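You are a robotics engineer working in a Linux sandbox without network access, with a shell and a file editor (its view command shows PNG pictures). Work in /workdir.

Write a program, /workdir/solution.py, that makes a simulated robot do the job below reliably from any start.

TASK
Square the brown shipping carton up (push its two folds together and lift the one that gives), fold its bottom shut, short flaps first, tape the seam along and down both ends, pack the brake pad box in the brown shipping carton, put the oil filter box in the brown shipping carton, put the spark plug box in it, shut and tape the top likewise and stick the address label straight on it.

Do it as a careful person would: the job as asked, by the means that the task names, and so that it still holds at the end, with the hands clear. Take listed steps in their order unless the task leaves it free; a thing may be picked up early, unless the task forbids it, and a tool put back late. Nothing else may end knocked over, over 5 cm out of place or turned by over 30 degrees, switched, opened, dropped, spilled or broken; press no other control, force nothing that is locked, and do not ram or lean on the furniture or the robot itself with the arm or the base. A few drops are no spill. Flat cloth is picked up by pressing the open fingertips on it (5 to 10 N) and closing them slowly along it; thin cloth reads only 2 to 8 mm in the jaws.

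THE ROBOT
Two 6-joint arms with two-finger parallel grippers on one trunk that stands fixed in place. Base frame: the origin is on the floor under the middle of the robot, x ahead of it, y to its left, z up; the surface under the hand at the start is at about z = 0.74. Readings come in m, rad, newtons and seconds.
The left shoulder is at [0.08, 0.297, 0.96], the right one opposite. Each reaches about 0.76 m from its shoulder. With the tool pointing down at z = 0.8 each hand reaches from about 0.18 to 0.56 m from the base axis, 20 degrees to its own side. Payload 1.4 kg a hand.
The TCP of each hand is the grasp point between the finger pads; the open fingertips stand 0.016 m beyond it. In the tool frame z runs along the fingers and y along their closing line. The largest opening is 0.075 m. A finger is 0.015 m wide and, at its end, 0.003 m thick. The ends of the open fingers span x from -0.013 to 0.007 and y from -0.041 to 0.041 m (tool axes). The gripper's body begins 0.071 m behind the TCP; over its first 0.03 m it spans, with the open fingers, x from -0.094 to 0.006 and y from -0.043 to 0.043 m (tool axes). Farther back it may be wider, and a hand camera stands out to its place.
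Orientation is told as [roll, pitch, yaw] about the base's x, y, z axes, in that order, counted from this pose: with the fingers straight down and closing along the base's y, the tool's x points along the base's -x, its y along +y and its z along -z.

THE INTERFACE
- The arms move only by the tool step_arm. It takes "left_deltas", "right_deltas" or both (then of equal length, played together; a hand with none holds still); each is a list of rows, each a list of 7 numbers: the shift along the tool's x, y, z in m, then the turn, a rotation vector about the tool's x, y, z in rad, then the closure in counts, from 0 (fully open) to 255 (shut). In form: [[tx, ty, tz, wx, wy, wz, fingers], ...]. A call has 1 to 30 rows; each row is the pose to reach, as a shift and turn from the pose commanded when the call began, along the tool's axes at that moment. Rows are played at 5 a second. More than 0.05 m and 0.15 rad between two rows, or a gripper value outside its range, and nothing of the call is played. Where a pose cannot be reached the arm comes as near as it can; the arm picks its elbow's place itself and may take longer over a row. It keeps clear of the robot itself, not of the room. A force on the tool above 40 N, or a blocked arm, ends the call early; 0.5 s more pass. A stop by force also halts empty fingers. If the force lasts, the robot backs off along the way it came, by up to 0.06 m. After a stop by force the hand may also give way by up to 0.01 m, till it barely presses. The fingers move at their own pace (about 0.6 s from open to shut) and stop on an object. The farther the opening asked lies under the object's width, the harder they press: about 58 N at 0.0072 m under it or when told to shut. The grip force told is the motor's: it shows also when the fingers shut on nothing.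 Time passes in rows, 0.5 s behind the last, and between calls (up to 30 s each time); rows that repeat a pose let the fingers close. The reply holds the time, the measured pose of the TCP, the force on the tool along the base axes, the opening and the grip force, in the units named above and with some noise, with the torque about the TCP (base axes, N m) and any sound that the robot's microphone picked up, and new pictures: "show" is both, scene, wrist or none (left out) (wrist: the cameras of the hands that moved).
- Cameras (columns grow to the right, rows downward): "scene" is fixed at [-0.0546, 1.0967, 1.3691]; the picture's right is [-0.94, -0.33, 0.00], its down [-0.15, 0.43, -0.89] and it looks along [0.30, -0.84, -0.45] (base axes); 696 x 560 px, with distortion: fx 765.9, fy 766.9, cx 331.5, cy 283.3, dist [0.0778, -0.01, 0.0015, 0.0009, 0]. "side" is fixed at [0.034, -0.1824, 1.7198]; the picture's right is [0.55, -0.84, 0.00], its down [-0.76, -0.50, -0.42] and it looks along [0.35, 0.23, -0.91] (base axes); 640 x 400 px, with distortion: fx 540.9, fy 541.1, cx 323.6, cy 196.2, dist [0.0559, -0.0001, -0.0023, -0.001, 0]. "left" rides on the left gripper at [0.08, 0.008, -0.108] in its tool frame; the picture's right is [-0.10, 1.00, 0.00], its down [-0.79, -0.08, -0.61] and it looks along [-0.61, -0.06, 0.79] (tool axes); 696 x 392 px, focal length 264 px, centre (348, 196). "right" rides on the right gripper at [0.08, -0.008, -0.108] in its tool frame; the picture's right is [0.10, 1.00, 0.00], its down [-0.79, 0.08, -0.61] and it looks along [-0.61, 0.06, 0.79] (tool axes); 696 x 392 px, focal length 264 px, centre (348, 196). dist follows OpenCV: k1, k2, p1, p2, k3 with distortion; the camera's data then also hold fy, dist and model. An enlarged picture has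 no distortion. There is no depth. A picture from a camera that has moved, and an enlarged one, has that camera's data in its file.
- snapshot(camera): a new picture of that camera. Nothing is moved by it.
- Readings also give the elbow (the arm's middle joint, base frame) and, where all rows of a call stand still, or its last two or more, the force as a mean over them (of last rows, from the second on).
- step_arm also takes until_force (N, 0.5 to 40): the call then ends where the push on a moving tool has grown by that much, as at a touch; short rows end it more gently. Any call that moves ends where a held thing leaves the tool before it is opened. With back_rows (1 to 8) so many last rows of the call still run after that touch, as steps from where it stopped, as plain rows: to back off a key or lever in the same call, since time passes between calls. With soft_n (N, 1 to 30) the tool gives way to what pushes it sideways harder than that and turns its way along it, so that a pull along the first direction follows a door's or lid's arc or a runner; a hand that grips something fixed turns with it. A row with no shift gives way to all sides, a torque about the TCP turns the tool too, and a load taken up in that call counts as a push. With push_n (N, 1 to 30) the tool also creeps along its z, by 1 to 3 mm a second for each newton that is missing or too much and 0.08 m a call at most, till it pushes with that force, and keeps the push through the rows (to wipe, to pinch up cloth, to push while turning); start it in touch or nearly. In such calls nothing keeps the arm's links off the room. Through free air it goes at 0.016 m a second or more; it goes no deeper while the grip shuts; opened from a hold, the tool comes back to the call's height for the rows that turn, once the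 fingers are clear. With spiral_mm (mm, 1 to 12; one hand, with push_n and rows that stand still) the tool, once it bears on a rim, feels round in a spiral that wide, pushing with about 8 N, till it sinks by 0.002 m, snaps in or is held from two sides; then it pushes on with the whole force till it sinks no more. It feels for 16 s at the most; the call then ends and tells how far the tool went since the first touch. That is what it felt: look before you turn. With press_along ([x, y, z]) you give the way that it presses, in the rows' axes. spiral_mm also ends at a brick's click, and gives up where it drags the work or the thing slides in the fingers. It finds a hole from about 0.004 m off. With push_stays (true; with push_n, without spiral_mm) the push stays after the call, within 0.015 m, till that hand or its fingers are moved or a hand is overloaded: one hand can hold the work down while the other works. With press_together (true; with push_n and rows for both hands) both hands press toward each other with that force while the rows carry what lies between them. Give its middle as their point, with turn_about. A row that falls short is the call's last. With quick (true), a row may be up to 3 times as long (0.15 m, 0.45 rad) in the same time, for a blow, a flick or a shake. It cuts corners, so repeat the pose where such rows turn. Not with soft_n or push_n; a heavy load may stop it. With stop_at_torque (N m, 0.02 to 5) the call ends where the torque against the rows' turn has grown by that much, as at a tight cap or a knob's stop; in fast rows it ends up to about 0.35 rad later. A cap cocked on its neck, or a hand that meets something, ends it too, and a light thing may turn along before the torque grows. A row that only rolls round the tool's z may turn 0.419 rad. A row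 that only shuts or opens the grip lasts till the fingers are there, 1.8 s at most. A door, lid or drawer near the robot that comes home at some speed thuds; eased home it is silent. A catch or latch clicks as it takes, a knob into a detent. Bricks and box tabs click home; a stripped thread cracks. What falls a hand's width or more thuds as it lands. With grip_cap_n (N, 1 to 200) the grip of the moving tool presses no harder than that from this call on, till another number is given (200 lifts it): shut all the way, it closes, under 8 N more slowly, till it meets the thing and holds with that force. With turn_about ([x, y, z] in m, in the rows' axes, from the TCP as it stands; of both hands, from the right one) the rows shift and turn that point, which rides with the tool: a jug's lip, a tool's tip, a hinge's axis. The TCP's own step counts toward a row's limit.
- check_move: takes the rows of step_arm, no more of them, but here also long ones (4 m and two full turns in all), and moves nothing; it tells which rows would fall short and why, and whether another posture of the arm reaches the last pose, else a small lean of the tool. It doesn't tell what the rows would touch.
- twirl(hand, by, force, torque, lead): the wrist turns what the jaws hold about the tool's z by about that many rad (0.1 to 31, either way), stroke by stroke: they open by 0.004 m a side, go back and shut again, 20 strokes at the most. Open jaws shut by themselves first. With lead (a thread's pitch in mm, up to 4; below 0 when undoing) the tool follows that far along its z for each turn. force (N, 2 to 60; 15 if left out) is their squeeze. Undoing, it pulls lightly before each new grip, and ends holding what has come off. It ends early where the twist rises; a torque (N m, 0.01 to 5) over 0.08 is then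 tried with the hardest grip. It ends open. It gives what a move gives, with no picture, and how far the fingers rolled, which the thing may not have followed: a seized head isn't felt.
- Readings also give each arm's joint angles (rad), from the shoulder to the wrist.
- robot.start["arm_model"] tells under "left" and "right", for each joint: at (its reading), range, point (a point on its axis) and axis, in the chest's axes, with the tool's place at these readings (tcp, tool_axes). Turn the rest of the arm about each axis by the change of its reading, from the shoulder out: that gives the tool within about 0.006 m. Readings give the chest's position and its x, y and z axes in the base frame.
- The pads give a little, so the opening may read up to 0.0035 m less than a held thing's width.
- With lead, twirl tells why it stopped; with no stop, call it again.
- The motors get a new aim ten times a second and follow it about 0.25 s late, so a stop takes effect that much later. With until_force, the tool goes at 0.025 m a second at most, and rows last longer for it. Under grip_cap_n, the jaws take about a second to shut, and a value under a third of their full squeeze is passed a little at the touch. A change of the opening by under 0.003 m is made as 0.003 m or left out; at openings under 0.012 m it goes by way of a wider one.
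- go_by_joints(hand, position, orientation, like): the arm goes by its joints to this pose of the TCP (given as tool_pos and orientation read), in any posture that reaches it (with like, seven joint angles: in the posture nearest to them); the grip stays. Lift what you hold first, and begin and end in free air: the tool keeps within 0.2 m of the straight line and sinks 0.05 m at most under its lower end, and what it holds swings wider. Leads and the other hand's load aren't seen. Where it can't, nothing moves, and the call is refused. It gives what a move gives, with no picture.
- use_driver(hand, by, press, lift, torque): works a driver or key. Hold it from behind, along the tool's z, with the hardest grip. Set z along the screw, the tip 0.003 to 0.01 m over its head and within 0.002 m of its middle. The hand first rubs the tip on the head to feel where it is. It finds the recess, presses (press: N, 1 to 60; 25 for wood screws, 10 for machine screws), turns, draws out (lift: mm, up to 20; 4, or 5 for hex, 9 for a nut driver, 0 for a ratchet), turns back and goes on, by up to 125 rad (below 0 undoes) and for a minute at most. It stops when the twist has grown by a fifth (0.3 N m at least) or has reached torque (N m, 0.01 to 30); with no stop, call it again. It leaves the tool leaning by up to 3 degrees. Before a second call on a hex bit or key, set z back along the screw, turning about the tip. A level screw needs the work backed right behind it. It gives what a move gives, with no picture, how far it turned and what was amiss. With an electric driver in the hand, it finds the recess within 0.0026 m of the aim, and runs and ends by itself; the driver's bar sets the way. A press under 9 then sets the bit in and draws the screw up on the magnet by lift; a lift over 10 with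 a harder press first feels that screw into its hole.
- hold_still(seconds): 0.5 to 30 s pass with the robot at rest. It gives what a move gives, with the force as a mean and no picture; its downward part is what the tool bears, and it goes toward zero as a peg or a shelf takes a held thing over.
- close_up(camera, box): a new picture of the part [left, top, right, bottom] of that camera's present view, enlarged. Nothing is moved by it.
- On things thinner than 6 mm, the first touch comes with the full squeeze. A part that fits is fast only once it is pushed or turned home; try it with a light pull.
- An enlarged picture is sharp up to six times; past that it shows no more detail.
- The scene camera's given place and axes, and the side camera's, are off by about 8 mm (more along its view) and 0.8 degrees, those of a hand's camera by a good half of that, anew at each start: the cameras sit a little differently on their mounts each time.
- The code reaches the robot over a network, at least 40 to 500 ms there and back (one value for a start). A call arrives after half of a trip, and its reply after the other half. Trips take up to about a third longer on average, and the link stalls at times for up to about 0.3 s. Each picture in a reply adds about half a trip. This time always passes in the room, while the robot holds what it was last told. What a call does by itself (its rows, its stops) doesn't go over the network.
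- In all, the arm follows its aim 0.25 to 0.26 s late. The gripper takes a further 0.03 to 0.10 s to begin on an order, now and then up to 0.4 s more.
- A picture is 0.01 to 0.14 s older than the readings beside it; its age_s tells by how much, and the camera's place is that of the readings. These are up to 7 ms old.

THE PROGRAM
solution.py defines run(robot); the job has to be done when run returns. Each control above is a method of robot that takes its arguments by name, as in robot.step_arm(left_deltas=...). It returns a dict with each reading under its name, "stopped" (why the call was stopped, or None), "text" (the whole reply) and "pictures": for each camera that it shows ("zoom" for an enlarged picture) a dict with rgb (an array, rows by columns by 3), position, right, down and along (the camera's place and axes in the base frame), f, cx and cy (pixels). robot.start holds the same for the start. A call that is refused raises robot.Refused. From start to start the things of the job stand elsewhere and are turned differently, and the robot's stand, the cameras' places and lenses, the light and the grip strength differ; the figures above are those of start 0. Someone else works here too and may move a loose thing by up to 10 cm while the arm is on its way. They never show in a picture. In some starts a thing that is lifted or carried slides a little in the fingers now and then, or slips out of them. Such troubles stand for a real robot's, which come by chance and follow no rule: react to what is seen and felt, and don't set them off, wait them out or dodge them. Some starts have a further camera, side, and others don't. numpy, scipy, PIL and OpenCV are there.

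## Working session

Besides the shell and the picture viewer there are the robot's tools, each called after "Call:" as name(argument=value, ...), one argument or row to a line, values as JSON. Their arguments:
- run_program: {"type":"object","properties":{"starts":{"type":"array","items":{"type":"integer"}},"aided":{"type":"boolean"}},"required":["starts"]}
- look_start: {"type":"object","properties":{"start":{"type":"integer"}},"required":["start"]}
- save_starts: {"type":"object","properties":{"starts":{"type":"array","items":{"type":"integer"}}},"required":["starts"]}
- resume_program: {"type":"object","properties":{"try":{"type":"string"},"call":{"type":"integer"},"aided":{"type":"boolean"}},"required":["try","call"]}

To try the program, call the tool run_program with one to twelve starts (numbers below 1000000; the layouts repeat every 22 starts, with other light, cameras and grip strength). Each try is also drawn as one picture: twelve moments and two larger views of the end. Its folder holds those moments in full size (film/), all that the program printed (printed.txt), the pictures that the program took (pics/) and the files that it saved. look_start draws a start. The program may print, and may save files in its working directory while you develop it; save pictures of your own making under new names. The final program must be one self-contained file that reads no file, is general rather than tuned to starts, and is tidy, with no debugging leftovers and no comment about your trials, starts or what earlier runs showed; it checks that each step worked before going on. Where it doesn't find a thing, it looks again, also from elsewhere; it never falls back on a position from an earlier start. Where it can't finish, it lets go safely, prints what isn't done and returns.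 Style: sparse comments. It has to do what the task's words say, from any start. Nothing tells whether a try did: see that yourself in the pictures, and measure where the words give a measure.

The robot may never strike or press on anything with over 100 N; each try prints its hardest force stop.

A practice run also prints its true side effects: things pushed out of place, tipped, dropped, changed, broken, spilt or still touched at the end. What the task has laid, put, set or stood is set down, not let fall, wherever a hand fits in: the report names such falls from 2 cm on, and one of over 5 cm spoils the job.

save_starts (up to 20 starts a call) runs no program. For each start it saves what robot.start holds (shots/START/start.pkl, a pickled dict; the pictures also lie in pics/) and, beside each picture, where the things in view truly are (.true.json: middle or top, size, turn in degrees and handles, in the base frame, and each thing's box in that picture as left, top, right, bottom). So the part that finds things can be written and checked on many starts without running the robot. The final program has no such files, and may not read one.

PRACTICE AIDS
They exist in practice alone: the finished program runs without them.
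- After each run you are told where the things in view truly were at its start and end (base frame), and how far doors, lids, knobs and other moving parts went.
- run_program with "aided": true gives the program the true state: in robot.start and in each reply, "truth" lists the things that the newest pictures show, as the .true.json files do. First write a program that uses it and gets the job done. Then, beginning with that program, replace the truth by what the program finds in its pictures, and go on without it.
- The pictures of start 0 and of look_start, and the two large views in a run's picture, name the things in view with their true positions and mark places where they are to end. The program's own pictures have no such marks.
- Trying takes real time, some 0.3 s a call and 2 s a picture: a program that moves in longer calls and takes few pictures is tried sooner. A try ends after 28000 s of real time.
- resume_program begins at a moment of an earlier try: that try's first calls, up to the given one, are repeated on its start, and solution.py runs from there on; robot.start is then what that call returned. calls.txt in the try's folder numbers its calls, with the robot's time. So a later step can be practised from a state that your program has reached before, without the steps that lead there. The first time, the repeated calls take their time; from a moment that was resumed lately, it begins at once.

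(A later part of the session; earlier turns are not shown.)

```bash
cd /workdir && cat src/g_eyes.py
```

```text
# ---------------------------------------------------------------- looking

RACK = np.array([(-0.025, y, -0.066, 0.011) for y in np.linspace(-0.04, 0.04, 9)])
YAWS = {"carton": (-45, 61), "gun": (-45, 76), "feeder": (-30, 31)}
# Where the left hand looks from: place, and yaw, pitch and roll in degrees. The right hand mirrors it.
LOOKOUTS = [{side: pose((x, SIGN[side] * (y + 0.04) - 0.04, z), rx(SIGN[side] * rad(roll)) @ down(SIGN[side] * rad(yaw), rad(pitch)))
             for side in SIDES}
            for x, y, z, yaw, pitch, roll in ((0.26, 0.42, 0.98, 20, 0, 0), (0.42, 0.42, 0.96, -35, 0, 10), (0.44, 0.24, 0.97, -95, -5, -10),
                                              (0.42, 0.14, 0.93, -20, 15, -40), (0.27, 0.14, 0.99, -15, 0, 0), (0.36, 0.27, 0.9, -30, 20, 25),
                                              (0.36, 0.22, 0.9, -30, 42, 0))]


class Eyes:
    def __init__(self, body):
        self.body, self.things, self.placed = body, models(), []
        self.carton, self.loose, self.views, self.lens, self.tints = None, set(), [], {}, {}
        self.flaws = {side: Unknown(USUAL_FLAWS, FLAW_SPREAD) for side in SIDES}
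        self.mounts = {camera: Unknown(np.zeros(6), vec(3, 3, 6.5, 5, 5, 5) * (0.001 if camera in SIDES else 0.0018))
                       for camera in body.robot.start["pictures"]}

    def view(self, camera, picture=None):
        arms = self.body.arm
        picture = picture or self.body.call("snapshot", camera=camera)["pictures"][camera]
        C = pose(picture["position"], axes(picture["along"], x=picture["right"]))
        balls = [arm_balls(side, arm.q, np.vstack([hand_balls(arm.width), RACK, *[arm.carried] * (arm.load != "gun")]), whole=True)
                 for side, arm in arms.items()]
        balls = np.vstack([centres[0] for centres, _ in balls]), np.concatenate([radii for _, radii in balls])
        if camera not in SIDES:
            return View(picture, [self.mounts[camera], Unknown(np.zeros(6), 0.0001)], lambda mount, play: C @ nudge(mount + play), balls)
        q, M = arms[camera].joints - FLEX * arms[camera].strain, inv(arms[camera].told) @ C
        self.lens[camera] = M
        return View(picture, [self.mounts[camera], self.flaws[camera], Unknown(np.zeros(6), 0.0022)],
                    lambda mount, flaws, play: true_tool(camera, q + play, flaws) @ M @ nudge(mount), balls)

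    def snap(self):
        self.views = [self.view(camera) for camera in self.tints]
        for view, tint in zip(self.views, self.tints.values()):
            view.balance(tint)
            # Tape counts as card; card counts for less in front of the leaflet, which has pictures of cartons.
            leaflet = view.render(self.things["leaflet"].parts())[0] >= 0
            view.odds[..., COLOURS.index("card")] += view.odds[..., COLOURS.index("tape")] - 0.25 * leaflet

    def sight_fingers(self, side, views):
        """Narrows down a hand camera's mount by where its pictures show the open fingertips."""
        mount, light = self.mounts[side], np.percentile([np.exp(view.image[..., 2]) for view in views], 70, axis=0)

        def tips(p):
            return views[0].project([(0.0045, y, 0.014) for y in (-0.0395, 0.0395)], self.lens[side] @ nudge(p))[0].ravel()
        found = []
        for u, v in np.int32(tips(mount.mean).reshape(2, 2)) - 28:
            window = light[v:v + 56, u:u + 56]
            blobs = ndimage.label(window < np.percentile(window, (2, 75)).mean())[0]
            rows, columns = np.nonzero(blobs == np.bincount(blobs[-1], blobs[-1] > 0).argmax())
            found += [u + columns[:25].mean(), v + rows[:25].mean()]
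        miss = found - tips(mount.mean)
        if np.abs(miss).max() < 25:
            J = np.array([tips(mount.mean + 1e-5 * e) - tips(mount.mean) for e in np.eye(6)]).T / 1e-5
            mount.trust = mount.trust + J.T @ J
            mount.expect(mount.mean + np.linalg.solve(mount.trust, J.T @ miss))

    def survey(self):
        body = self.body
        body.boxes["unseen"] = pose((0.8, 0, TABLE)), vec(0.7, 1.2, 0.08)
        views = {camera: [self.view(camera, picture)] for camera, picture in body.robot.start["pictures"].items()}
        for k, lookout in enumerate(LOOKOUTS):
            body.go(**lookout, settle=False)
            for camera in SIDES if k else views:
                views[camera].append(self.view(camera))
        self.calibrate(views)
        for side, arm in body.arm.items():
            arm.flaws = self.flaws[side].value
            arm.locate()
            arm.rest_at(arm.command)
        self.note()
        for name in [name for name in self.placed[1:] if self.things[name].confirmed() < 0.4]:
            self.look(name)

    def calibrate(self, views):
        """Finds all the things, and with them how the cameras sit and how far the arms' readings are off."""
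        for camera, own in views.items():
            self.tints[camera] = table_tint(own)
            for view in own:
                view.balance(self.tints[camera])
            if camera in SIDES:
                self.sight_fingers(camera, own)
        self.views = list(itertools.chain(*views.values()))
        self.search("table", [vec(x, y, 0) for x in (0.15, 0.25, 0.35) for y in (-0.2, -0.1, 0)])
        for names, reaches in ((["carton"], (40, 25, 12, 6)), (["gun", "feeder", "leaflet", *GOODS], (16, 10, 6, 4, 3))):
            for name in names:
                self.search(name, self.seeds(name))
            things = [self.things[name] for name in self.placed]
            fit(self.views, things, list({id(u): u for view in self.views for u in view.unknowns}.values()) + things, reaches)

    def others(self, name):
        return [self.things[other] for other in self.placed if other not in (name, "table")]

    def coverage(self, name):
        return coverage(self.views, self.things[name], self.others(name))

    def seeds(self, name):
        """Places all over the table where the pictures show the colour of the thing's first part."""
        thing = self.things[name]
        if name == "leaflet":
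            table = self.things["table"].value
            return [table + rz(table[2]) @ vec(x, y, 0) for x in np.arange(0.25, 0.6, 0.04) for y in np.arange(-0.35, 0.36, 0.07)]
        colour = thing.prisms[0].colour
        points = np.vstack([apply(T, prism.edges[:, 0]) for T, prism in thing.parts(np.r_[0, 0, 0, thing.value[3:]]) if prism.colour == colour])
        mark = (points.min(0) + points.max(0)) / 2
        grid = np.stack([*np.mgrid[0.15:0.95:0.008, -0.85:0.65:0.008], np.full((100, 188), mark[2])], -1)
        votes, voters = np.zeros(grid.shape[:2]), np.full(grid.shape[:2], 0.5)
        for view in self.views:
            pixels, depth = view.project(grid)
            column, row = np.moveaxis(np.clip(pixels, 0, view.size - CELL).astype(int) // CELL, -1, 0)
            free = view.visible(pixels, depth) & (depth < view.render([part for other in self.others(name) for part in other.parts()])[1][row, column] + 0.05)
            votes += free * view.odds[row, column, colour]
            voters += free
        votes *= box_distance(grid, (self.pose("table") @ pose(TABLETOP / 2 * (1, 0, 0)), TABLETOP / 2 + UP)) < -0.01
        votes = ndimage.gaussian_filter(votes / voters, np.median(np.ptp(points, 0)) / 0.02)
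        peaks = np.argsort(-(votes * (votes == ndimage.maximum_filter(votes, 9))).ravel())[:4]
        return [np.r_[(spot - rz(yaw) @ mark)[:2], yaw, thing.value[3:]] for spot in grid.reshape(-1, 3)[peaks]
                for yaw in np.radians(np.arange(*YAWS.get(name, (-90, 90)), 15))]

    def search(self, name, seeds, climbing=True):
        thing, steps = self.things[name], vec(0.016, 0.016, 0.12)
        if name == "carton":
            steps = carton_steps(seeds[0], self.loose) if self.carton else np.r_[steps, np.zeros(10)]
            thing.trust = np.diag(1 / (steps / 2 + 0.003 + 0.02 * np.eye(13)[3]) ** 2)
        # Beside the table, walls and the robot are as grey as the leaflet and the feeder.
        for view in self.views if self.placed else ():
            view.odds[view.render(self.things["table"].parts())[0] < 0, -len(TONES):] = 0.25
        thing.expect(climb(self.coverage(name), seeds, steps) if climbing else seeds[0])
        self.placed += [name] * (name not in self.placed)

    def refine(self, name, reaches=(12, 6, 3)):
        things = [self.things[name] for name in self.placed]
        fit(self.views, things, [self.things[name]] + [view.unknowns[-1] for view in self.views], reaches)
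        return self.things[name].confirmed()

    def find(self, name):
        """Looks for a thing in the last pictures: where it is expected, where it last was, and all over the table."""
        thing, results = self.things[name], []
        guesses = [carton_numbers(self.carton), thing.value] if name == "carton" else [thing.value]
        mishaps = carton_mishaps(thing.value) if name == "carton" else []
        for methods, starts in ((("edges", "near"), guesses), (("near",), mishaps), (("anywhere",), guesses + mishaps)):
            for method, guess in itertools.product(methods, starts):
                thing.expect(guess)
                self.search(name, self.seeds(name) if method == "anywhere" else [guess], method != "edges")
                results.append((self.refine(name) - 0.01 * (guess is not guesses[0]) - 0.01 * (method != "edges"), tuple(thing.value)))
            if max(results)[0] > 0.55:
                break
        covered = np.array([*map(self.coverage(name), np.array([value for _, value in results]))])
        share, value = results[np.argmax([share for share, _ in results] + covered / max(covered.max(), 100))]
        thing.expect(value if share > 0.4 else guesses[-1])
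        self.share = share  # dev
        if name == "carton" and share > 0.4:
            self.carton = carton_at(thing.value)
        return share > 0.4

    def look(self, name="carton"):
        """Finds a thing anew, if need be from elsewhere, and any other that is no longer where it was."""
        body = self.body
        for lookout in ({}, REST, *({side: shifted(T, 0.06 * UP) for side, T in lookout.items()} for lookout in LOOKOUTS[:4])):
            free = {side: T for side, T in lookout.items() if not body.arm[side].busy() and body.merit(side, [T], alone=False) > 0.5}
            if free:
                body.go(**free, settle=False)
            elif lookout:
                continue
            self.snap()
            if self.find(name):
                break
        else:
            raise Failed(f"the {name} is not to be seen")
        for other in [other for other in self.placed if other not in (name, "table", "held gun") and self.things[other].confirmed(1) < 0.35]:
            self.find(other)
        self.note()

    def lookouts(self, side, point, target):
        """Hand poses that put its camera at the point with the target in view, beside or between the fingers."""
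        cameras = [pose(point, down(yaw, pitch) @ self.lens[side][:3, :3]) for yaw in np.arange(-2.4, 2.5, 0.4) for pitch in (0, 0.3, 0.6)]
        ahead = [apply(inv(C), target) for C in cameras]
        return [C @ inv(self.lens[side]) for C, (x, y, z) in zip(cameras, ahead) if abs(x) < z and -0.55 * z < y < 0.2 * abs(x) - 0.1 * z]

    def pose(self, name):
        return self.carton.level() if name == "carton" else on_table(self.things[name].value)

    def note(self):
        """Hands the things' places on as obstacles for the arms."""
        self.carton = self.carton or carton_at(self.things["carton"].value)
        boxes = {**FIXED, **{"carton " + name: box for name, box in self.carton.panels().items()}}
        for name in self.placed:
            if name in GOODS:
                boxes[name] = self.pose(name) @ pose(GOODS[name] / 2 * UP), GOODS[name] / 2
            elif name in OBSTACLES:
                boxes.update(OBSTACLES[name](self.pose(name)))
        self.body.boxes = boxes

    def loosen(self, *walls):
        """Names the flaps at the upper end whose angles are to be looked for anew."""
        self.loose = {(wall, self.carton.upper_end()) for wall in walls}

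    def take(self, name):
        self.placed = [other for other in self.placed if other != name]
        self.note()

    def put(self, name, T):
        self.things[name].expect((*T[:2, 3], azimuth(T[:3, 0])))
        self.placed = [other for other in self.placed if not other.endswith(name)] + [name]
        self.note()

    def gun_in_hand(self, H):
        """The hand's pose in the frame of the gun, which may have pivoted in the jaws."""
        gun = self.things["held gun"] = held_gun(self.body.right, H)
        self.placed += ["held gun"] * ("held gun" not in self.placed)
        self.snap()
        pivot = np.eye(6)[4]
        gun.value = climb(self.coverage("held gun"), np.linspace(-0.9, 0.6, 16)[:, None] * pivot, 0.05 * pivot)
        if abs(gun.value @ pivot) < 0.3 and self.refine("held gun") < 0.25:
            raise Failed("the tape gun is not to be seen in the hand")
        return H @ inv(nudge(gun.value))

    def colours(self, points):
        """What each of the last pictures shows at these points, or NaN where they are hidden."""
        parts, out = [part for thing in self.others(None) for part in thing.parts()], []
        for view in self.views:
            pixels, depth = view.project(np.reshape(points, (-1, 3)))
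            shown = view.visible(pixels, depth) & (cast(view.T[:3, 3], view.rays(pixels), parts)[0] > depth - 0.004)
            out.append(np.where(shown[:, None], view.sample(pixels[None])[0], np.nan).reshape(np.shape(points)))
        return np.ma.masked_invalid(out)

    def showing(self, points, colour):
        """How much each point looks of this colour, in the mean of the pictures that show it."""
        colours = self.colours(points)
        return np.ma.array(View.likeness(colours.filled(0))[..., COLOURS.index(colour)], mask=colours.mask[..., 0]).mean(0)
```

```bash
cd /workdir && cat src/h_move.py
```

```text
# ---------------------------------------------------------------- moving the carton

STILL = np.zeros(3)
SLACK = dict.fromkeys(SIDES, STILL)
FISTS = dict.fromkeys(SIDES, SHUT)


def leaning(R, toward, angle):
    """The orientation with the hand leant over toward a level direction."""
    return rot(angle * np.cross(UP, toward)) @ R


class Worker:
    def __init__(self, body, eyes):
        self.body, self.eyes = body, eyes

    @property
    def carton(self):
        return self.eyes.carton

    def approach(self, name, left=None, right=None, grip=None):
        """Takes the hands to where their work on a thing begins, and makes sure that it is still there."""
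        body, before = self.body, self.eyes.pose(name)
        body.go(left, right, grip)
        aims = [arm.aim for arm in body.arm.values()]
        self.eyes.look(name)
        if not near(before, self.eyes.pose(name), 0.008, 0.1):
            raise Moved(f"the {name} has moved")
        if any(aim is not arm.aim for aim, arm in zip(aims, body.arm.values())):
            body.go(left, right)

    def straddle(self, side, name, T):
        """Lowers the open fingers round a thing."""
        body, arm = self.body, self.body.arm[side]
        body.move(**{side: shifted(T, 0.03 * UP)}, speed=0.07, hold=1)
        body.settle(side, tolerance=0.002, along=T[:3, 1])
        body.move(**{side: T}, speed=0.04, hold=1)
        if arm.pose[2, 3] > T[2, 3] + 0.011:
            body.move(**{side: shifted(T, 0.06 * UP)})
            raise Moved(f"the {name} is not between the fingers")
        body.settle(side)


class Mover(Worker):
    PINCHES = [(lean, pitch) for lean in (34, 40) for pitch in (45, 55, 35, 62, 25, 68, 15)]

    @staticmethod
    def pinching(side, lean, pitch, half):
        R = ry(-rad(pitch)) @ rx(-SIGN[side] * rad(lean)) @ DOWN_POSE
        return tip_at(vec(0, SIGN[side] * (half + BOARD + 0.003), 0), R)

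    def best_pinch(self, side, frames, ignore=(), half=LENGTH / 2):
        return self.body.best(side, self.PINCHES, lambda o: [F @ self.pinching(side, *o, half + 0.01) for F in frames],
                              ignore=("carton", *ignore), width=0)

    def carry(self, L, legs, half=LENGTH / 2, force=6.5):
        """Pinches the carton between both hands along the y of a frame and leads that along the legs; tells whether it held."""
        body = self.body
        chosen = {side: self.best_pinch(side, [L, *itertools.chain(*legs)], half=half) for side in SIDES}
        print(chosen, half)  # dev
        if min(merit for _, merit in chosen.values()) < 0:
            raise Failed("the hands cannot reach the carton's sides")
        extra = 0.0

        def hands(frames, off=0.0):
            return {side: [F @ self.pinching(side, *chosen[side][0], half + off + extra) for F in frames] for side in SIDES}

        def squeeze(F):
            return {side: -SIGN[side] * force * F[:3, 1] for side in SIDES}

        def give(F):
            return sum(SIGN[side] * (arm.tip - apply(arm.aim, TIP)) @ F[:3, 1] for side, arm in body.arm.items()) / 2

        def beside(F, *offsets):
            def worth(side, off):
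                return min(0.6, body.merit(side, hands([F], off)[side], ("carton",), 0)) + 15 * off
            return {side: hands([F], max(offsets, key=functools.partial(worth, side)))[side][0] for side in SIDES}
        self.approach("carton", **beside(L, 0.025, 0.019, 0.013), grip=FISTS)
        body.move(**hands([L], -0.002), speed=0.04)
        body.move(**hands([L]), push=squeeze(L), rows=3, hold=1)
        self.check('pinched')
        extra, F = give(L), L
        body.move(**hands([L]))
        for leg in legs:
            if give(F) < -0.011:
                break
            F = leg[-1]
            body.move(**hands(leg), push=squeeze(F), speed=0.05 if leg is legs[-1] else 0.08, spin=0.5, hold=1)
            self.check(f'carried {give(F):.3f}')
        held = give(F) > -0.011
        body.move(**hands([F], 0.002), push=SLACK, rows=3)
        body.move(**beside(F, 0.03, 0.024, 0.018), speed=0.08)
        self.check('released')
        return held

    def turn(self, spot):
        """Turns the carton's near side up; what the wrists cannot turn of that is done by tipping it on its far edge."""
        L = self.carton.level()
        depth, height = L[2, 3] - TABLE, HEIGHTS[(self.carton.turns() + 1) % 4] + 0.001
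        goal = spot @ pose(height * UP, ry(math.pi / 2))
        pinch = pose(self.carton.balance() - (0.015, 0, 0))

        def legs(most):
            def frame(angle, lift):
                edge = blend(L @ pose((height, 0, -depth)), spot @ pose((-depth, 0, 0)), min(1.0, angle / most))
                return edge @ pose(ry(angle) @ vec(-height, 0, depth) + lift * UP, ry(min(angle, most))) @ pose(ry(max(0, angle - most)) @ pinch[:3, 3])
            air = [frame(a, 0.014) for a in np.linspace(0, most, 9)]
            return [air[:3], air[3:6], air[6:], [frame(a, -0.002) for a in np.linspace(most, math.pi / 2, 4)]]

        def merit(most):
            return min(self.best_pinch(side, [L @ pinch, *itertools.chain(*legs(most))])[1] for side in SIDES)
        least = math.atan2(height, depth) + rad(12)
        most = max(np.arange(math.pi / 2, least, -0.08), key=lambda most: min(0.4, merit(most)) + 0.5 * most)
        print('turn by', deg(most), merit(most))  # dev
        if merit(most) < 0.15 and math.dist(L[:2, 3], spot[:2, 3]) > 0.04:
            self.place(spot)
        elif self.carry(L @ pinch, legs(most)):
            self.carton.T = goal @ inv(L) @ self.carton.T
            self.eyes.note()

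    def place(self, spot, by_sides=False):
        """Carries the carton by its ends or its sides to the spot, or as far toward it as the hands reach."""
        L = self.carton.level()

        def way(goal, turn, lift):
            pinch = pose(self.carton.balance() + 0.012 * UP, rz(turn))
            air = [shifted(blend(L, goal, t) @ pinch, lift * UP) for t in np.linspace(0, 1, 5)]
            return {"frames": [L @ pinch, *air, shifted(goal @ pinch, -0.002 * UP)], "half": WIDTH / 2 if turn else LENGTH / 2}
        goals = [blend(L, pose((*spot[:2, 3], L[2, 3]), spot[:3, :3]), share) for share in (1, 0.7, 0.5, 0.3)]
        turns = (0, -math.pi / 2)[:1 + self.carton.turns() % 2]
        option, _ = choose(itertools.product(goals, turns[::-1] if by_sides else turns, (0.014, 0.03)),
                           lambda option: (self.best_pinch(side, **way(*option))[1] for side in SIDES), 0.25)
        frames, half = way(*option).values()
        if self.carry(frames[0], [frames[1:4], frames[4:6], frames[6:]], half):
            self.carton.T = option[0] @ inv(L) @ self.carton.T
            self.eyes.note()

    def slide_flat(self, target):
        """Presses the carton flat and drags it under both hands' fingertips until its floor frame is the target."""
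        body, B = self.body, self.carton.floor()
        arc = [WIDTH * B[:3, :3] @ vec(0, 1 - math.cos(a), math.sin(a)) for a in np.arange(self.carton.angle, 0.1, -0.15)]
        tips, pulls = {}, {}
        for side, spot in (("left", vec(0, 0.06, 0.011)), ("right", vec(0, -0.17, 0.011))):
            ends = apply(B, spot), apply(target, spot)
            options = [down(yaw, pitch) for pitch in (0.2, 0.5, 0) for yaw in (0, 0.4, -0.4)]
            R, _ = body.best(side, options, lambda R: [tip_at(p + 0.03 * UP, R) for p in ends], ignore=("carton",), width=0)
            tips[side], pulls[side] = tip_at(ends[0], R), ends[1] - ends[0]
        self.approach("carton", *(shifted(tips[side], sum(arc[:1]) + 0.025 * UP) for side in SIDES), grip=FISTS)
        if arc:
            body.move(*([shifted(tips[side], rise) for rise in arc] for side in SIDES), speed=0.05)
        for side in SIDES[::-1]:
            body.touch(side, -0.04 * UP)
        rest = {side: body.arm[side].aim for side in SIDES}
        body.move(push={side: -3 * UP + 2.5 * unit(pulls[side]) for side in SIDES})
        body.move(*(shifted(rest[side], pulls[side]) for side in SIDES), speed=0.08, hold=1)
        body.settle(*SIDES, tolerance=0.005, along=unit(sum(pulls.values())), tries=2)
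        body.move(*(shifted(body.arm[side].aim, 0.05 * UP) for side in SIDES), push=SLACK)
        self.carton.T = target @ inv(B) @ self.carton.T
        self.eyes.note()
```

```bash
cd /workdir && for s in 17 64 67; do echo == $s; grep -E "raised|upright|half|bent|free|carton|MARK|STOP|aim=[4-6]" runs/064_start$s/out.txt | cut -c1-190 | tail -42; done
```

```text
== 17
BAD 12 #151 carton 0.05 -2 -93 2 -62 0 0 0 0 0 0 0 0 0 8s
see 13 #156 carton 0.79 1 0 0 0 0 0 0 0 0 -1 0 0 0 2s
MARK 02_bring 156 t 205.1
see 14 #162 carton 0.78 0 0 0 0 0 0 0 0 0 -1 0 0 0 3s
see 15 #174 carton 0.84 0 0 0 0 0 0 0 0 0 0 0 0 0 2s
see 16 #180 carton 0.83 0 0 0 0 0 0 0 0 0 0 0 0 0 2s
see 17 #192 carton 0.81 0 1 0 0 0 0 0 0 0 0 0 0 0 2s
see 18 #199 carton 0.78 0 1 0 0 0 0 0 0 0 0 0 0 0 2s
see 19 #211 carton 0.80 0 0 0 0 0 0 0 0 0 0 0 0 0 2s
MARK 03_slide 211 t 266.5
see 20 #218 carton 0.73 1 -1 0 0 0 0 0 0 0 0 0 0 0 2s
#224 open f=8 aim=6 angle=7.3 reach=-0.006 left=-0.001 le=[ 0 -1 -1] re=[-5  7  2]: th=9  c=[422 -87 755] yaw=-7 turn=-0 tilt=0 FL=[0 6 2] FR=[ 2 -9 -2]
#228 open f=12 aim=44 angle=52.9 reach=-0.017 left=-0.020 le=[-11 -18   3] re=[-16  28   0]: th=58  c=[416 -72 816] yaw=-8 turn=2 tilt=-2 FL=[-1  3  1] FR=[ 0 -2 -3]
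#229 open f=12 aim=64 angle=65.1 reach=-0.019 left=-0.019 le=[-10 -17   3] re=[-20  11 -16]: th=67  c=[417 -59 825] yaw=-8 turn=2 tilt=-4 FL=[0 2 1] FR=[-1 -3 -3]
#231 raised le=[-10 -11   1] re=[-29 -25 -41]: th=79  c=[419 -30 839] yaw=-8 turn=1 tilt=-10 FL=[-2 -2  5] FR=[-5 -5  0]
BAD 21 #236 carton 0.22 -16 -97 -3 -41 0 -1 0 0 0 0 0 0 0 8s
see 22 #241 carton 0.82 0 0 0 0 0 0 0 0 0 0 0 0 0 2s
MARK 04_bring 241 t 307.2
see 23 #246 carton 0.86 0 1 0 0 0 0 0 0 0 0 0 0 0 2s
see 24 #256 carton 0.80 0 0 0 0 0 0 0 0 0 0 0 0 0 2s
MARK 05_slide 256 t 325.4
see 25 #262 carton 0.74 0 -1 0 0 0 0 0 0 0 0 0 0 0 2s
#268 open f=8 aim=6 angle=6.6 reach=-0.005 left=-0.001 le=[ 0 -1  0] re=[-2  5  0]: th=7  c=[425 -82 753] yaw=1 turn=-0 tilt=0 FL=[0 7 5] FR=[  4 -10  -2]
#274 open f=12 aim=46 angle=49.3 reach=-0.002 left=-0.001 le=[ 0 -1  0] re=[-3  6  3]: th=49  c=[424 -58 800] yaw=0 turn=0 tilt=0 FL=[0 8 3] FR=[-1 -9  5]
#275 open f=12 aim=61 angle=66.3 reach=-0.000 left=-0.001 le=[ 0 -1  0] re=[-3 12  6]: th=66  c=[424 -40 813] yaw=0 turn=0 tilt=0 FL=[2 7 4] FR=[-1 -6  6]
#277 raised le=[0 0 0] re=[-12 -11 -31]: th=93  c=[422  -6 820] yaw=-1 turn=-0 tilt=1 FL=[0 1 7] FR=[ 0 -2  1]
BAD 26 #282 carton 0.33 -1 -98 -3 -51 0 -1 0 0 0 -1 0 0 0 9s
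see 27 #287 carton 0.74 0 0 0 0 0 0 0 0 0 0 0 0 0 2s
MARK 06_bring 287 t 369.6
see 28 #292 carton 0.79 0 0 0 0 0 0 0 0 0 -1 0 0 0 2s
see 29 #304 carton 0.77 0 0 0 0 0 0 0 0 0 0 0 0 0 2s
MARK 07_slide 304 t 392.5
see 30 #311 carton 0.72 0 0 0 0 0 0 0 0 0 0 0 0 0 2s
#322 open f=12 aim=47 angle=51.7 reach=-0.002 left=-0.001 le=[-1 -1  0] re=[-2 10  6]: th=50  c=[419 -62 802] yaw=-3 turn=-0 tilt=0 FL=[-2  8  4] FR=[-1 -8  3]
#323 open f=12 aim=63 angle=68.0 reach=0.001 left=-0.001 le=[ 0 -1  0] re=[-1 11  6]: th=67  c=[420 -44 813] yaw=-3 turn=-0 tilt=0 FL=[-1  7  4] FR=[ 1 -6  5]
#325 raised le=[-1 -1 -1] re=[1 8 2]: th=100  c=[422  -2 819] yaw=-3 turn=0 tilt=1 FL=[0 1 6] FR=[-3 -1 11]
#326 upright le=[ 6 -1  3] re=[0 8 2]: th=99  c=[422  -2 818] yaw=-3 turn=-0 tilt=-0 FL=[ 0 -1 -3] FR=[-3 -1 10]
#327 half le=[-2  0  3] re=[-5  9  0]: th=118  c=[423  22 810] yaw=-3 turn=0 tilt=0 FL=[-2 -1 -2] FR=[-3  2  8]
#329 bent le=[-2  0  3] re=[ -3 -17  13]: th=135  c=[427  25 796] yaw=-2 turn=-0 tilt=-0 FL=[-1  0 -2] FR=[-4 -7 15]
#331 free le=[-2  0  3] re=[ 7 -1  6]: th=88  c=[421 -49 819] yaw=-2 turn=0 tilt=0 FL=[ 0 -1 -2] FR=[-1  1 -2]
see 31 #335 carton 0.84 0 0 0 0 0 0 0 0 0 0 0 0 0 3s
MARK 08_square 335 t 433.8
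== 64
survey carton 0.94 [ 0.489 -0.172  0.119] 
see 2 #48 carton 0.94 1 0 0 0 0 0 0 0 0 0 0 0 0 2s
see 5 #76 carton 0.93 1 0 0 0 0 0 0 0 0 0 0 0 0 2s
see 8 #106 carton 0.94 1 0 0 0 0 0 0 0 0 0 0 0 0 2s
MARK 00_bring 106 t 145.8
see 9 #115 carton 0.88 0 1 0 0 0 0 0 0 0 0 0 0 0 2s
see 10 #126 carton 0.91 0 0 0 0 0 0 0 0 0 0 0 0 0 2s
MARK 01_slide 126 t 175.3
see 11 #133 carton 0.83 0 0 0 0 0 0 0 0 0 0 0 0 0 2s
#143 open f=12 aim=4 angle=2.4 reach=-0.006 left=-0.001 le=[ 0 -1  0] re=[-8  6 -4]: th=2  c=[411 -91 747] yaw=-1 turn=0 tilt=0 FL=[1 9 3] FR=[  2 -11  -3]
#144 open f=15 aim=5 angle=4.1 reach=-0.007 left=-0.000 le=[-1  0  0] re=[-8  6 -3]: th=2  c=[410 -91 749] yaw=-1 turn=0 tilt=-1 FL=[ 1 12  3] FR=[  1 -14  -4]
#152 open f=17 aim=47 angle=45.9 reach=-0.003 left=-0.000 le=[0 0 0] re=[-9 -1 -5]: th=44  c=[409 -70 796] yaw=-2 turn=-0 tilt=0 FL=[-2 12  3] FR=[ -1 -14   7]
#153 open f=13 aim=57 angle=57.9 reach=-0.001 left=0.000 le=[0 0 0] re=[-9  1  0]: th=56  c=[409 -58 807] yaw=-2 turn=-0 tilt=0 FL=[-2  8  3] FR=[ -1 -10   8]
#155 raised le=[0 1 0] re=[-12 -10 -32]: th=93  c=[409 -14 820] yaw=-3 turn=0 tilt=1 FL=[0 3 6] FR=[ 0 -2  3]
BAD 12 #160 carton 0.08 -5 -94 3 -61 0 0 0 0 0 0 0 0 0 11s
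see 13 #165 carton 0.81 0 0 0 0 0 0 0 0 0 0 0 0 0 2s
MARK 02_bring 165 t 231.1
see 14 #173 carton 0.76 0 0 0 0 0 0 0 0 0 -1 0 0 0 2s
see 15 #185 carton 0.77 0 0 0 0 0 0 0 0 0 0 0 0 0 2s
see 16 #192 carton 0.76 0 0 0 0 0 0 0 0 0 0 0 0 0 2s
see 17 #203 carton 0.84 0 0 0 0 0 0 0 0 0 0 0 0 0 2s
MARK 03_slide 203 t 280.4
see 18 #210 carton 0.78 0 0 0 0 0 0 0 0 0 0 0 0 0 2s
#219 open f=12 aim=4 angle=3.6 reach=-0.010 left=-0.001 le=[-1 -1  0] re=[-7  9 -1]: th=8  c=[400 -73 754] yaw=3 turn=-0 tilt=0 FL=[0 8 2] FR=[  2 -10  -1]
#220 open f=15 aim=6 angle=6.7 reach=-0.012 left=-0.001 le=[-1 -1  0] re=[-8 11  1]: th=11  c=[399 -73 757] yaw=3 turn=0 tilt=-0 FL=[ 1 11  3] FR=[  2 -12  -1]
see 19 #227 carton 0.73 0 -1 0 0 0 0 0 0 0 0 0 0 0 2s
MARK 04_bring 227 t 309.2
MARK 05_slide 227 t 309.2
see 20 #233 carton 0.72 0 -1 0 0 0 -1 0 0 0 0 0 0 0 2s
#243 open f=12 aim=48 angle=52.0 reach=-0.001 left=-0.000 le=[0 0 0] re=[-3  7  5]: th=50  c=[400 -43 802] yaw=2 turn=-0 tilt=0 FL=[1 6 3] FR=[ 1 -8  5]
#244 open f=12 aim=63 angle=67.6 reach=0.001 left=-0.000 le=[0 0 0] re=[-3  9  5]: th=66  c=[399 -26 813] yaw=2 turn=-0 tilt=0 FL=[2 6 3] FR=[ 2 -6  6]
#246 raised le=[0 1 0] re=[-2  7  3]: th=99  c=[397  17 819] yaw=2 turn=0 tilt=1 FL=[1 0 6] FR=[-4 -2 10]
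#247 upright le=[9 0 9] re=[-2  7  3]: th=99  c=[397  17 818] yaw=2 turn=0 tilt=0 FL=[ 1  0 -2] FR=[-4 -3 10]
#248 half le=[ 2 -1  8] re=[-5  7  1]: th=117  c=[396  40 810] yaw=2 turn=-0 tilt=-0 FL=[-2 -1 -2] FR=[-4  1  8]
#250 bent le=[ 2 -1  8] re=[ -2 -19  13]: th=135  c=[400  42 796] yaw=3 turn=0 tilt=-0 FL=[ 0 -1 -2] FR=[-4 -7 15]
#252 free le=[ 2 -1  8] re=[ 7 -2  6]: th=88  c=[400 -32 818] yaw=3 turn=0 tilt=0 FL=[ 0 -1 -2] FR=[ 0  0 -2]
see 21 #256 carton 0.79 -1 1 0 0 0 -1 0 0 0 0 0 0 0 2s
MARK 06_square 256 t 347.2
== 67
survey carton 0.91 [ 0.409 -0.184  0.032] 
see 2 #48 carton 0.86 0 0 0 0 0 0 0 0 0 0 0 0 0 4s
see 7 #91 carton 0.86 0 -1 0 0 0 0 0 0 0 0 0 0 0 2s
see 10 #117 carton 0.86 0 -1 0 0 0 0 0 0 0 0 0 0 0 2s
MARK 00_bring 117 t 166.9
see 11 #125 carton 0.80 0 0 0 0 0 0 0 0 0 0 0 0 0 2s
see 12 #134 carton 0.82 0 1 0 0 0 0 0 0 0 0 0 0 0 2s
MARK 01_slide 134 t 194.6
see 13 #140 carton 0.78 0 0 0 0 0 0 0 0 0 0 0 0 0 2s
#150 open f=12 aim=5 angle=4.5 reach=-0.005 left=-0.000 le=[-1  0  0] re=[-4  4 -1]: th=2  c=[398 -94 748] yaw=1 turn=0 tilt=-0 FL=[0 8 3] FR=[  2 -12  -2]
#156 open f=12 aim=44 angle=42.9 reach=-0.002 left=-0.001 le=[-1 -1  0] re=[-3  0 -3]: th=41  c=[397 -77 792] yaw=0 turn=-0 tilt=0 FL=[1 8 4] FR=[ 1 -9  3]
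#157 open f=12 aim=54 angle=54.3 reach=-0.000 left=-0.001 le=[ 0 -1  0] re=[-2  0  0]: th=52  c=[397 -66 803] yaw=0 turn=-0 tilt=0 FL=[0 8 4] FR=[-1 -8  5]
#158 open f=12 aim=66 angle=65.7 reach=0.001 left=-0.001 le=[-1 -1  0] re=[-2 -1  1]: th=64  c=[397 -54 812] yaw=0 turn=-0 tilt=0 FL=[1 6 3] FR=[ 0 -8  8]
#160 raised le=[-1  0  0] re=[ 0 12  2]: th=102  c=[397  -6 820] yaw=0 turn=-0 tilt=1 FL=[0 4 7] FR=[-2 -1 12]
#161 upright le=[ 8 -3  6] re=[ 1 11  2]: th=101  c=[396  -6 818] yaw=0 turn=-0 tilt=-0 FL=[-1 -1 -2] FR=[-2  0 11]
#162 half le=[ 0 -3  5] re=[-2 11 -1]: th=119  c=[396  17 809] yaw=1 turn=0 tilt=-0 FL=[-1 -1 -2] FR=[-3  2  8]
#164 bent le=[ 0 -3  5] re=[ -7 -27 -12]: th=135  c=[399  36 796] yaw=0 turn=-0 tilt=-0 FL=[ 0 -1 -3] FR=[-4 -7  8]
#166 free le=[ 0 -3  5] re=[8 2 1]: th=85  c=[401 -16 818] yaw=0 turn=0 tilt=0 FL=[ 1  0 -2] FR=[ 0  1 -2]
see 14 #170 carton 0.85 0 0 0 0 0 0 0 0 0 0 0 0 0 2s
MARK 02_square 170 t 246.7
```

```bash
cd /workdir && cat src/c_motion.py | sed -n 1,215p
```

```text
# ---------------------------------------------------------------- moving the soft arms

GAIN = vec(80, 80, 80, 10, 10, 10)
BAND = np.radians([0.2, 1.15, 0.9, 0.7, 0.6, 0.55])
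LEVER = vec(0.4, 0.4, 0.35, 0.25, 0.18, 0.1)
FLEX = 0.06
OPEN, SHUT = 0.075, 0.0


class Failed(Exception):
    pass


class Moved(Failed):
    pass


class Arm:
    """One arm's readings and aim; commands lead the aim by the joints' friction and by their give under load."""

    def __init__(self, side):
        self.side = side
        self.lead, self.trim, self.strain, self.flaws = np.zeros(6), np.zeros(6), np.zeros(6), USUAL_FLAWS
        self.push, self.opening, self.known = np.zeros(3), OPEN, False
        self.let_go()

    def let_go(self):
        self.load, self.carried, self.weight, self.weight_at, self.push_at = None, np.zeros((0, 4)), 0.0, TIP, TIP

    def read(self, reply):
        side = self.side
        R = Rotation.from_euler("xyz", reply[side + "_orientation"]).as_matrix() @ DOWN_POSE
        self.told, self.joints = pose(reply[side + "_tool_pos"], R), np.delete(reply[side + "_joint angles"], 2)
        self.force, self.width = vec(*reply[side + "_wrist_force"]), reply[side + "_grip_width"]
        self.locate()

    def locate(self):
        self.pose = true_tool(self.side, self.joints - FLEX * self.strain, self.flaws)
        self.q = solve(self.side, self.pose)[0]

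    def rest_at(self, command):
        self.command, self.aim, self.aim_q = command, self.pose, self.q
        self.lead, self.trim, self.push = np.zeros(6), np.zeros(6), np.zeros(3)

    def command_for(self, T, push):
        q = solve(self.side, T)[0]
        self.lead = np.clip(self.lead + (q - self.aim_q) / 0.004, -1, 1)
        self.aim, self.aim_q = T, q
        R, lift = T[:3, :3], self.weight * UP
        wrench = np.r_[push + lift, np.cross(R @ self.push_at, push) + np.cross(R @ self.weight_at, lift)]
        self.strain = jacobian(self.side, q).T @ wrench / GAIN
        base, offsets = flawed(self.side, q, self.flaws)
        q = solve(self.side, inv(base) @ T)[0] - offsets + self.lead * BAND + self.trim + (1 + FLEX) * self.strain
        return tool(self.side, np.clip(q, np.maximum(LOW, (-9, -9, 0.35, -9, -9, -9)) + 0.02, HIGH - 0.02))

    def miss(self, along=None):
        if along is not None:
            return abs((self.tip - apply(self.aim, TIP)) @ along)
        distance, angle = gap(self.aim, self.pose)
        return max(distance, angle / 8)

    def correct(self, tolerance):
        error, offset = self.aim_q - self.q, self.lead * BAND + self.trim
        way = np.sign(error)
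        driven = (offset + error) * way > 0.3 * BAND
        wanted = np.where(driven, offset + error + 0.05 * way * BAND, 0.7 * way * BAND)
        offset = np.where(np.abs(error) * LEVER > tolerance, wanted, offset)
        self.lead = np.clip(offset / BAND, -1, 1)
        self.trim = np.clip(offset - self.lead * BAND, -0.06, 0.06)

    def busy(self):
        return self.push.any() or self.load

    def balls(self, width=None):
        return np.vstack([hand_balls(max(self.width, self.opening) if width is None else width), self.carried])

    @property
    def tip(self):
        return apply(self.pose, TIP)


class Body:
    def __init__(self, robot):
        self.robot = robot
        self.arm = {side: Arm(side) for side in SIDES}
        self.left, self.right = self.arm["left"], self.arm["right"]
        self.boxes, self.heard = dict(FIXED), []
        for arm in self.arm.values():
            arm.read(robot.start)
            arm.rest_at(arm.told)

    def call(self, name, **args):
        try:
            reply = getattr(self.robot, name)(**args)
        except self.robot.Refused as refusal:
            raise Failed(refusal) from None
        self.heard += [sound for line in re.findall(r"heard: (.*)", reply["text"]) for sound in line.split(", ")]
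        if "left_tool_pos" in reply:
            for arm in self.arm.values():
                arm.read(reply)
        return reply

    def home(self, side):
        """Makes the arm's commanded pose known by sending it, by its joints, to where it is; returns that pose."""
        arm = self.arm[side]
        T = arm.told
        angles = Rotation.from_matrix(T[:3, :3] @ DOWN_POSE).as_euler("xyz")
        try:
            self.call("go_by_joints", hand=side, position=T[:3, 3].tolist(), orientation=angles.tolist(),
                      like=np.insert(arm.joints, 2, 0).tolist())
            arm.known = True
        except Failed:
            arm.known = False
        return T

    def room(self, side, ignore=(), width=None, other=None, alone=False, extra=()):
        """A function that gives the arm's distance to each obstacle for rows of joint angles."""
        boxes = [box for name, box in self.boxes.items() if not name.startswith(tuple(ignore))] + list(extra)
        mate = self.arm[OTHER[side]]
        others, other_radii = arm_balls(mate.side, mate.aim_q if other is None else other, mate.balls(), whole=True)
        carried = self.arm[side].balls(width)

        def distances(Q):
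            points, radii = arm_balls(side, Q, carried)
            out = [(box_distance(points, box) - radii).min(1) for box in boxes]
            return np.stack(out if alone else out + [ball_distance(points, radii, others, other_radii)], 1)
        return distances

    def merit(self, side, poses, ignore=(), width=None, alone=True, extra=()):
        """How well poses suit the arm: 1 with ample room and reach, below 0 where they are impossible."""
        solved = [solve(side, T) for T in poses]
        slack = min(s for _, s in solved) / 0.35
        if slack < 0:
            return slack - 1
        return min(1.0, slack, self.room(side, ignore, width, alone=alone, extra=extra)(np.array([q for q, _ in solved])).min() / 0.025)

    def best(self, side, options, poses_of, also=lambda option: 1, **room):
        """The earliest of the options whose poses suit the arm about best."""
        merits = [min(self.merit(side, poses_of(option), **room), also(option)) - 0.002 * k for k, option in enumerate(options)]
        k = int(np.argmax(merits))
        return options[k], merits[k]

    def play(self, rows, hold, pushes=None, **args):
        """Plays aims row by row; returns False if a touch that was asked for ended them."""
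        commands = {}
        for side, aims in rows.items():
            arm = self.arm[side]
            start, arm.push = arm.push, (pushes or {}).get(side, arm.push)
            commands[side] = [arm.command] + [arm.command_for(T, start + (arm.push - start) * (k + 1) / len(aims))
                                              for k, T in enumerate(aims)]
        fine = {side: [] for side in rows}
        for k in range(len(next(iter(rows.values())))):
            gaps = np.array([gap(c[k], c[k + 1]) for c in commands.values()])
            n = max(1, math.ceil((gaps / (0.049, 0.147)).max()))
            for side, c in commands.items():
                fine[side] += [blend(c[k], c[k + 1], (i + 1) / n) for i in range(n)]
        fine = {side: c + c[-1:] * hold for side, c in fine.items()}
        excuses = 4
        while any(fine.values()):
            done = min(30, *map(len, fine.values()))
            for side, c in fine.items():
                arm = self.arm[side]
                closure = round(255 * (1 - arm.opening / OPEN))
                args[side + "_deltas"] = [[*D[:3, 3].tolist(), *rotvec(D[:3, :3]).tolist(), closure] for D in inv(arm.command) @ c[:done]]
                arm.command = c[done - 1]
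            reply = self.call("step_arm", **args)
            why = reply["stopped"] or next((line for line in reply["text"].splitlines() if "out of reach" in line), None)
            if why is None:
                fine = {side: c[done:] for side, c in fine.items()}
                continue
            for side in SIDES if reply["stopped"] else fine:
                fine.setdefault(side, [self.arm[side].command] * max(map(len, fine.values())))
                self.arm[side].command = self.arm[side].told if reply["stopped"] else self.home(side)
            # Open fingers that come off a surface count as having lost it; then, as after a short row, the other rows still apply.
            harmless = not reply["stopped"] or ("left the tool" in why and not any(self.arm[side].load for side in SIDES if side + " hand" in why))
            excuses -= 1
            if not harmless or excuses < 0:
                for side in rows:
                    self.arm[side].rest_at(self.arm[side].command)
                if "until_force" in args and "as much as was asked" in why:
                    return False
                raise Failed(why)
            row = int(re.search(r"row (\d+)", why)[1]) - bool(reply["stopped"])
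            fine = {side: [blend(self.arm[side].command, T, t) for T in c[row:row + 1] for t in (0.25, 0.5, 0.75)] + c[row:] for side, c in fine.items()}
        return True

    def move(self, left=None, right=None, speed=0.12, spin=0.6, hold=0, grip=None, push=None, rows=1, **args):
        """Straight moves through poses, for one hand or for both in step."""
        paths = {side: p if isinstance(p, list) else [p] for side, p in zip(SIDES, (left, right)) if p is not None}
        for side in [*(grip or {}), *(push or {})]:
            paths.setdefault(side, [self.arm[side].aim])
            self.arm[side].opening = (grip or {}).get(side, self.arm[side].opening)
        aims = {side: [self.arm[side].aim] for side in paths}
        for k in range(max(len(p) for p in paths.values())):
            legs = {side: (aims[side][-1], p[min(k, len(p) - 1)]) for side, p in paths.items()}
            n = max(rows, math.ceil(5 * (np.array([gap(*leg) for leg in legs.values()]) / (speed, spin)).max() - 1e-6))
            for side, leg in legs.items():
                aims[side] += [blend(*leg, (i + 1) / n) for i in range(n)]
        return self.play({side: a[1:] for side, a in aims.items()}, hold, push, **args)

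    def touch(self, side, way, force=7):
        """Moves by at most the way until the hand meets something; tells whether it did."""
        return not self.move(**{side: shifted(self.arm[side].aim, way)}, speed=0.025, hold=1, until_force=force)

    def grip(self, side, opening, force=200):
        self.move(grip={side: opening}, hold=4, grip_cap_n=force)
        return self.arm[side].width

    def settle(self, *sides, tolerance=0.003, along=None, tries=3):
        """Works off what the joints' friction has left between the aim and the hand."""
        for _ in range(tries):
            off = [self.arm[side] for side in sides if self.arm[side].miss(along) > tolerance]
            if not off:
```

```bash
cd /workdir && cat src/d_things.py && sed -n 215,300p src/c_motion.py && cat dev/x22.py dev/y2.py
```

```text
# ---------------------------------------------------------------- the things

BOARD = 0.0037
LENGTH, WIDTH, FLAP = 0.21, 0.15, 0.0765
HINGE = {"front": 0.0506, "back": 0.0506, "left": 0.0467, "right": 0.0467}
LID = HINGE["front"] + BOARD
HEIGHTS = (0.0785, 0.126, 0.0785, 0.0523)
END = {"top": 1.0, "bottom": -1.0}
GOODS = {"brake pad box": vec(0.1, 0.052, 0.028), "oil filter box": vec(0.05, 0.05, 0.042),
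         "spark plug box": vec(0.088, 0.025, 0.025)}
TABLETOP = vec(0.633, 1.2, 0.025)
FEEDER = vec(0.118, 0.12, 0.075)
LABEL = vec(0.114, 0.076, 0.0)

# The gun's frame: origin under the handle's middle, x toward the roller, z up while it lies on its plate.
ROLLER, ROLLER_RADIUS = vec(0.231, -0.036, 0.029), 0.012
ROLL, ROLL_RADIUS = vec(0.128, 0.0255, 0.029), 0.054
GUN_WEIGHT = 4.0
GUN_BALLS = np.array([(x, 0, 0.029, 0.018) for x in np.linspace(-0.05, 0.05, 5)]
                     + [(*(ROLL + 0.038 * heading(a))[:2], z, 0.017) for a in np.arange(8) * math.pi / 4 for z in (0.016, 0.042)]
                     + [(x, y, z, 0.013) for x, y in ((0.229, -0.037), (0.208, -0.02), (0.185, -0.02)) for z in (0.013, 0.029, 0.045)]
                     + [(0.058, y, 0.006, 0.012) for y in (0.0, 0.02, 0.04)])


class Carton:
    """Frame: origin in the middle of the walls, x toward the top, y toward the left wall, z toward the back wall."""

    def __init__(self, T, angle, flaps=None):
        self.T, self.angle = T, angle
        self.flaps = dict(flaps or {(wall, end): 0.0 for wall in HINGE for end in END})

    def corners(self):
        across, rise = vec(0, LENGTH / 2, 0), WIDTH / 2 * vec(0, -math.cos(self.angle), math.sin(self.angle))
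        return [across - rise, -across - rise, rise - across, rise + across]

    def level(self):
        """The frame in the middle with y toward the left wall and z up."""
        return pose(self.T[:3, 3], rz(azimuth(self.T[:3, 1]) - math.pi / 2))

    def floor(self):
        """The frame on the table under the middle of the lying carton's front wall."""
        middle = apply(self.T, sum(self.corners()[:2]) / 2)
        return pose((*middle[:2], TABLE), self.level()[:3, :3])

    def turns(self):
        """Its quarter turns from lying on the front wall."""
        return round(math.atan2(-self.T[2, 0], self.T[2, 2]) / (math.pi / 2)) % 4

    def upper_end(self):
        return "top" if self.T[2, 0] > 0 else "bottom"

    def fold(self, degrees, *walls):
        self.flaps.update({(wall, self.upper_end()): rad(degrees) for wall in walls})

    def short_flaps(self):
        return np.degrees([self.flaps[side, self.upper_end()] for side in SIDES])

    def long_wall(self, side):
        """The wall whose flap this hand folds: the left hand takes the far one."""
        return "back" if SIGN[side] * self.T[:3, 2] @ self.level()[:3, 0] > 0 else "front"

    def long_flap(self, side):
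        return self.flaps[self.long_wall(side), self.upper_end()]

    def balance(self):
        """The centre of mass in the level frame."""
        centres, areas = zip(*((T[:3, 3], half[0] * half[1]) for T, half in self.panels().values()))
        return apply(inv(self.level()), np.average(centres, 0, areas)) * (1, 0, 1)

    def panels(self):
        """Boxes of the walls and flaps; their x runs toward the top or the flap's edge, their z points outward."""
        out, corners = {}, self.corners()
        for k, wall in enumerate(("front", "right", "back", "left")):
            a, b = corners[k], corners[(k + 1) % 4]
            normal = np.cross(vec(1, 0, 0), unit(b - a))
            middle, half = (a + b + BOARD * normal) / 2, np.linalg.norm(b - a) / 2
            out[wall] = (self.T @ pose(middle, axes(normal, x=vec(1, 0, 0))), vec(HINGE[wall], half, BOARD / 2))
            for end, sign in END.items():
                fold, straight = self.flaps[wall, end], vec(sign, 0, 0)
                along = straight * math.cos(fold) - normal * math.sin(fold)
                R = axes(normal * math.cos(fold) + straight * math.sin(fold), x=along)
                T = pose(middle + HINGE[wall] * straight + FLAP / 2 * along, R)
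                out[f"{wall} {end}"] = (self.T @ T, vec(FLAP / 2, half - 0.003, BOARD / 2))
        return out


def gun_boxes(G):
    return {"gun handle": (G @ pose((0, 0, 0.025)), vec(0.065, 0.012, 0.023)),
            "gun roll": (G @ pose(ROLL), vec(0.052, 0.052, 0.03)),
            "gun roller": (G @ pose((0.21, -0.02, 0.029)), vec(0.032, 0.03, 0.03))}


def feeder_boxes(F):
    return {"feeder": (F @ pose((0, 0, FEEDER[2] / 2)), FEEDER / 2),
            "feeder label": (F @ pose((-0.03, 0, FEEDER[2])), vec(0.057, 0.04, 0.002))}


def leaflet_boxes(F):
    return {"leaflet": (F @ pose(R=ry(rad(30))) @ pose((0.03, 0, 0.152)), vec(0.03, 0.21, 0.153))}


OBSTACLES = {"gun": gun_boxes, "feeder": feeder_boxes, "leaflet": leaflet_boxes}
            if not off:
                return
            for arm in off:
                arm.correct(tolerance / 3)
            self.move(**{arm.side: arm.aim for arm in off}, hold=1)

    def go(self, left=None, right=None, grip=None, ignore=(), settle=True):
        """Takes one hand or both through free air to their poses; fingers shut before the way and open after it."""
        goals = {side: solve(side, T)[0] for side, T in zip(SIDES, (left, right)) if T is not None}
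        shutting, opening = ({side: width for side, width in (grip or {}).items() if sign * (width - self.arm[side].opening) > 0} for sign in (-1, 1))
        for side in goals:
            if not self.arm[side].known:
                self.arm[side].rest_at(self.home(side))
        if shutting:
            self.move(grip=shutting, hold=2)
        for part in self.plan(goals, ignore):
            self.follow(part, ignore)
        if opening:
            self.move(grip=opening, hold=2)
        if settle:
            self.settle(*goals)

    def withdraw(self, side):
        """Eases the hand off whatever it is near, step by step along the way that gains the most room."""
        arm = self.arm[side]
        arm.rest_at(self.home(side))
        room, path = self.room(side), [arm.aim]
        for _ in range(5):
            options = [shifted(path[-1], 0.012 * unit(way)) for way in (*itertools.product((0, -1, 1), (0, -1, 1), (0, 1)), -arm.aim[:3, 2])]
            Q, slack = map(np.array, zip(*(solve(side, T) for T in options)))
            rise = [T[2, 3] for T in options]
            path.append(options[np.argmax(np.minimum(room(Q), 0.03).sum(1) + 0.3 * np.array(rise) + 0.1 * np.minimum(slack, 0.1))])
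        self.move(**{side: path}, speed=0.04)

    def rest(self, *sides):
        self.go(**{side: REST[side] for side in sides or SIDES}, settle=False)

    def plan(self, goals, ignore):
        """Paths to play one after the other; an arm that is in the way draws back first."""
        parts = self.paths(goals, ignore)
        for side in () if parts else sorted((s for s in SIDES if not self.arm[s].push.any()), key=goals.__contains__):
            for part in self.paths({side: solve(side, REST[side])[0]}, ignore):
                yield part
            parts = self.paths(goals, ignore)
            if parts:
                break
        if not parts:
            raise Failed("no free path for the arms")
        yield from parts

    def paths(self, goals, ignore):
        for order in itertools.permutations(goals):
            paths, other = {}, None
            for side in order:
                paths[side] = free_path(side, self.arm[side].aim_q, goals[side], self.room(side, ignore, other=other))
                other = goals[side]
            if all(paths.values()):
                if len(paths) == 2:
                    balls = [arm_balls(s, self.sample(paths[s], np.linspace(0, 1, 30)), self.arm[s].balls(), whole=True) for s in SIDES]
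                    apart = ball_distance(*balls[0], *balls[1])
                    if apart.min() > min(0.04, apart[0], apart[-1]) - 0.003:
                        return [paths]
                return [{side: paths[side]} for side in order]
        return []

    @staticmethod
    def sample(path, shares):
        time = np.cumsum([0] + [duration(a, b) + 1e-6 for a, b in zip(path, path[1:])])
        return np.stack([np.interp(shares * time[-1], time, column) for column in np.array(path).T], 1)

    def follow(self, paths, ignore):
        """Plays joint paths, the slower the nearer they pass by something."""
        shares, rows = np.linspace(0, 1, 41), np.zeros(40)
        for side, path in paths.items():
            Q = self.sample(path, shares)
            pace = np.clip(ndimage.minimum_filter1d(self.room(side, ignore, alone=True)(Q).min(1), 5)[1:] / 0.06, 0.3, 1)
            steps = np.array([gap(A, B) for A, B in itertools.pairwise(links(side, Q)[-1])])
            rows = np.maximum(rows, (steps / (0.044, 0.13)).max(1) / pace + 1e-6)
            self.arm[side].trim = np.zeros(6)
        at = np.interp(np.linspace(0, rows.sum(), math.ceil(rows.sum()) + 1)[1:], np.r_[0, rows.cumsum()], shares)
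        return self.play({side: list(links(side, self.sample(path, at))[-1]) for side, path in paths.items()},
                         1, {side: np.zeros(3) for side in paths})
def run(robot):
    job = begin(robot)
    try:
        job.eyes.survey(); job.plan(); job.zones = job.work_zones(); job.square()
    except Exception: print(traceback.format_exc())
    finally: save()
def run(robot):
    if round(1e4 * robot.start['left_tool_pos'][0]) % 2:
        robot.start['pictures'].pop('side', None); print('NO SIDE CAMERA')
    job = begin(robot)
    try: job.run()
    except Exception: print(traceback.format_exc())
    finally: save()
```

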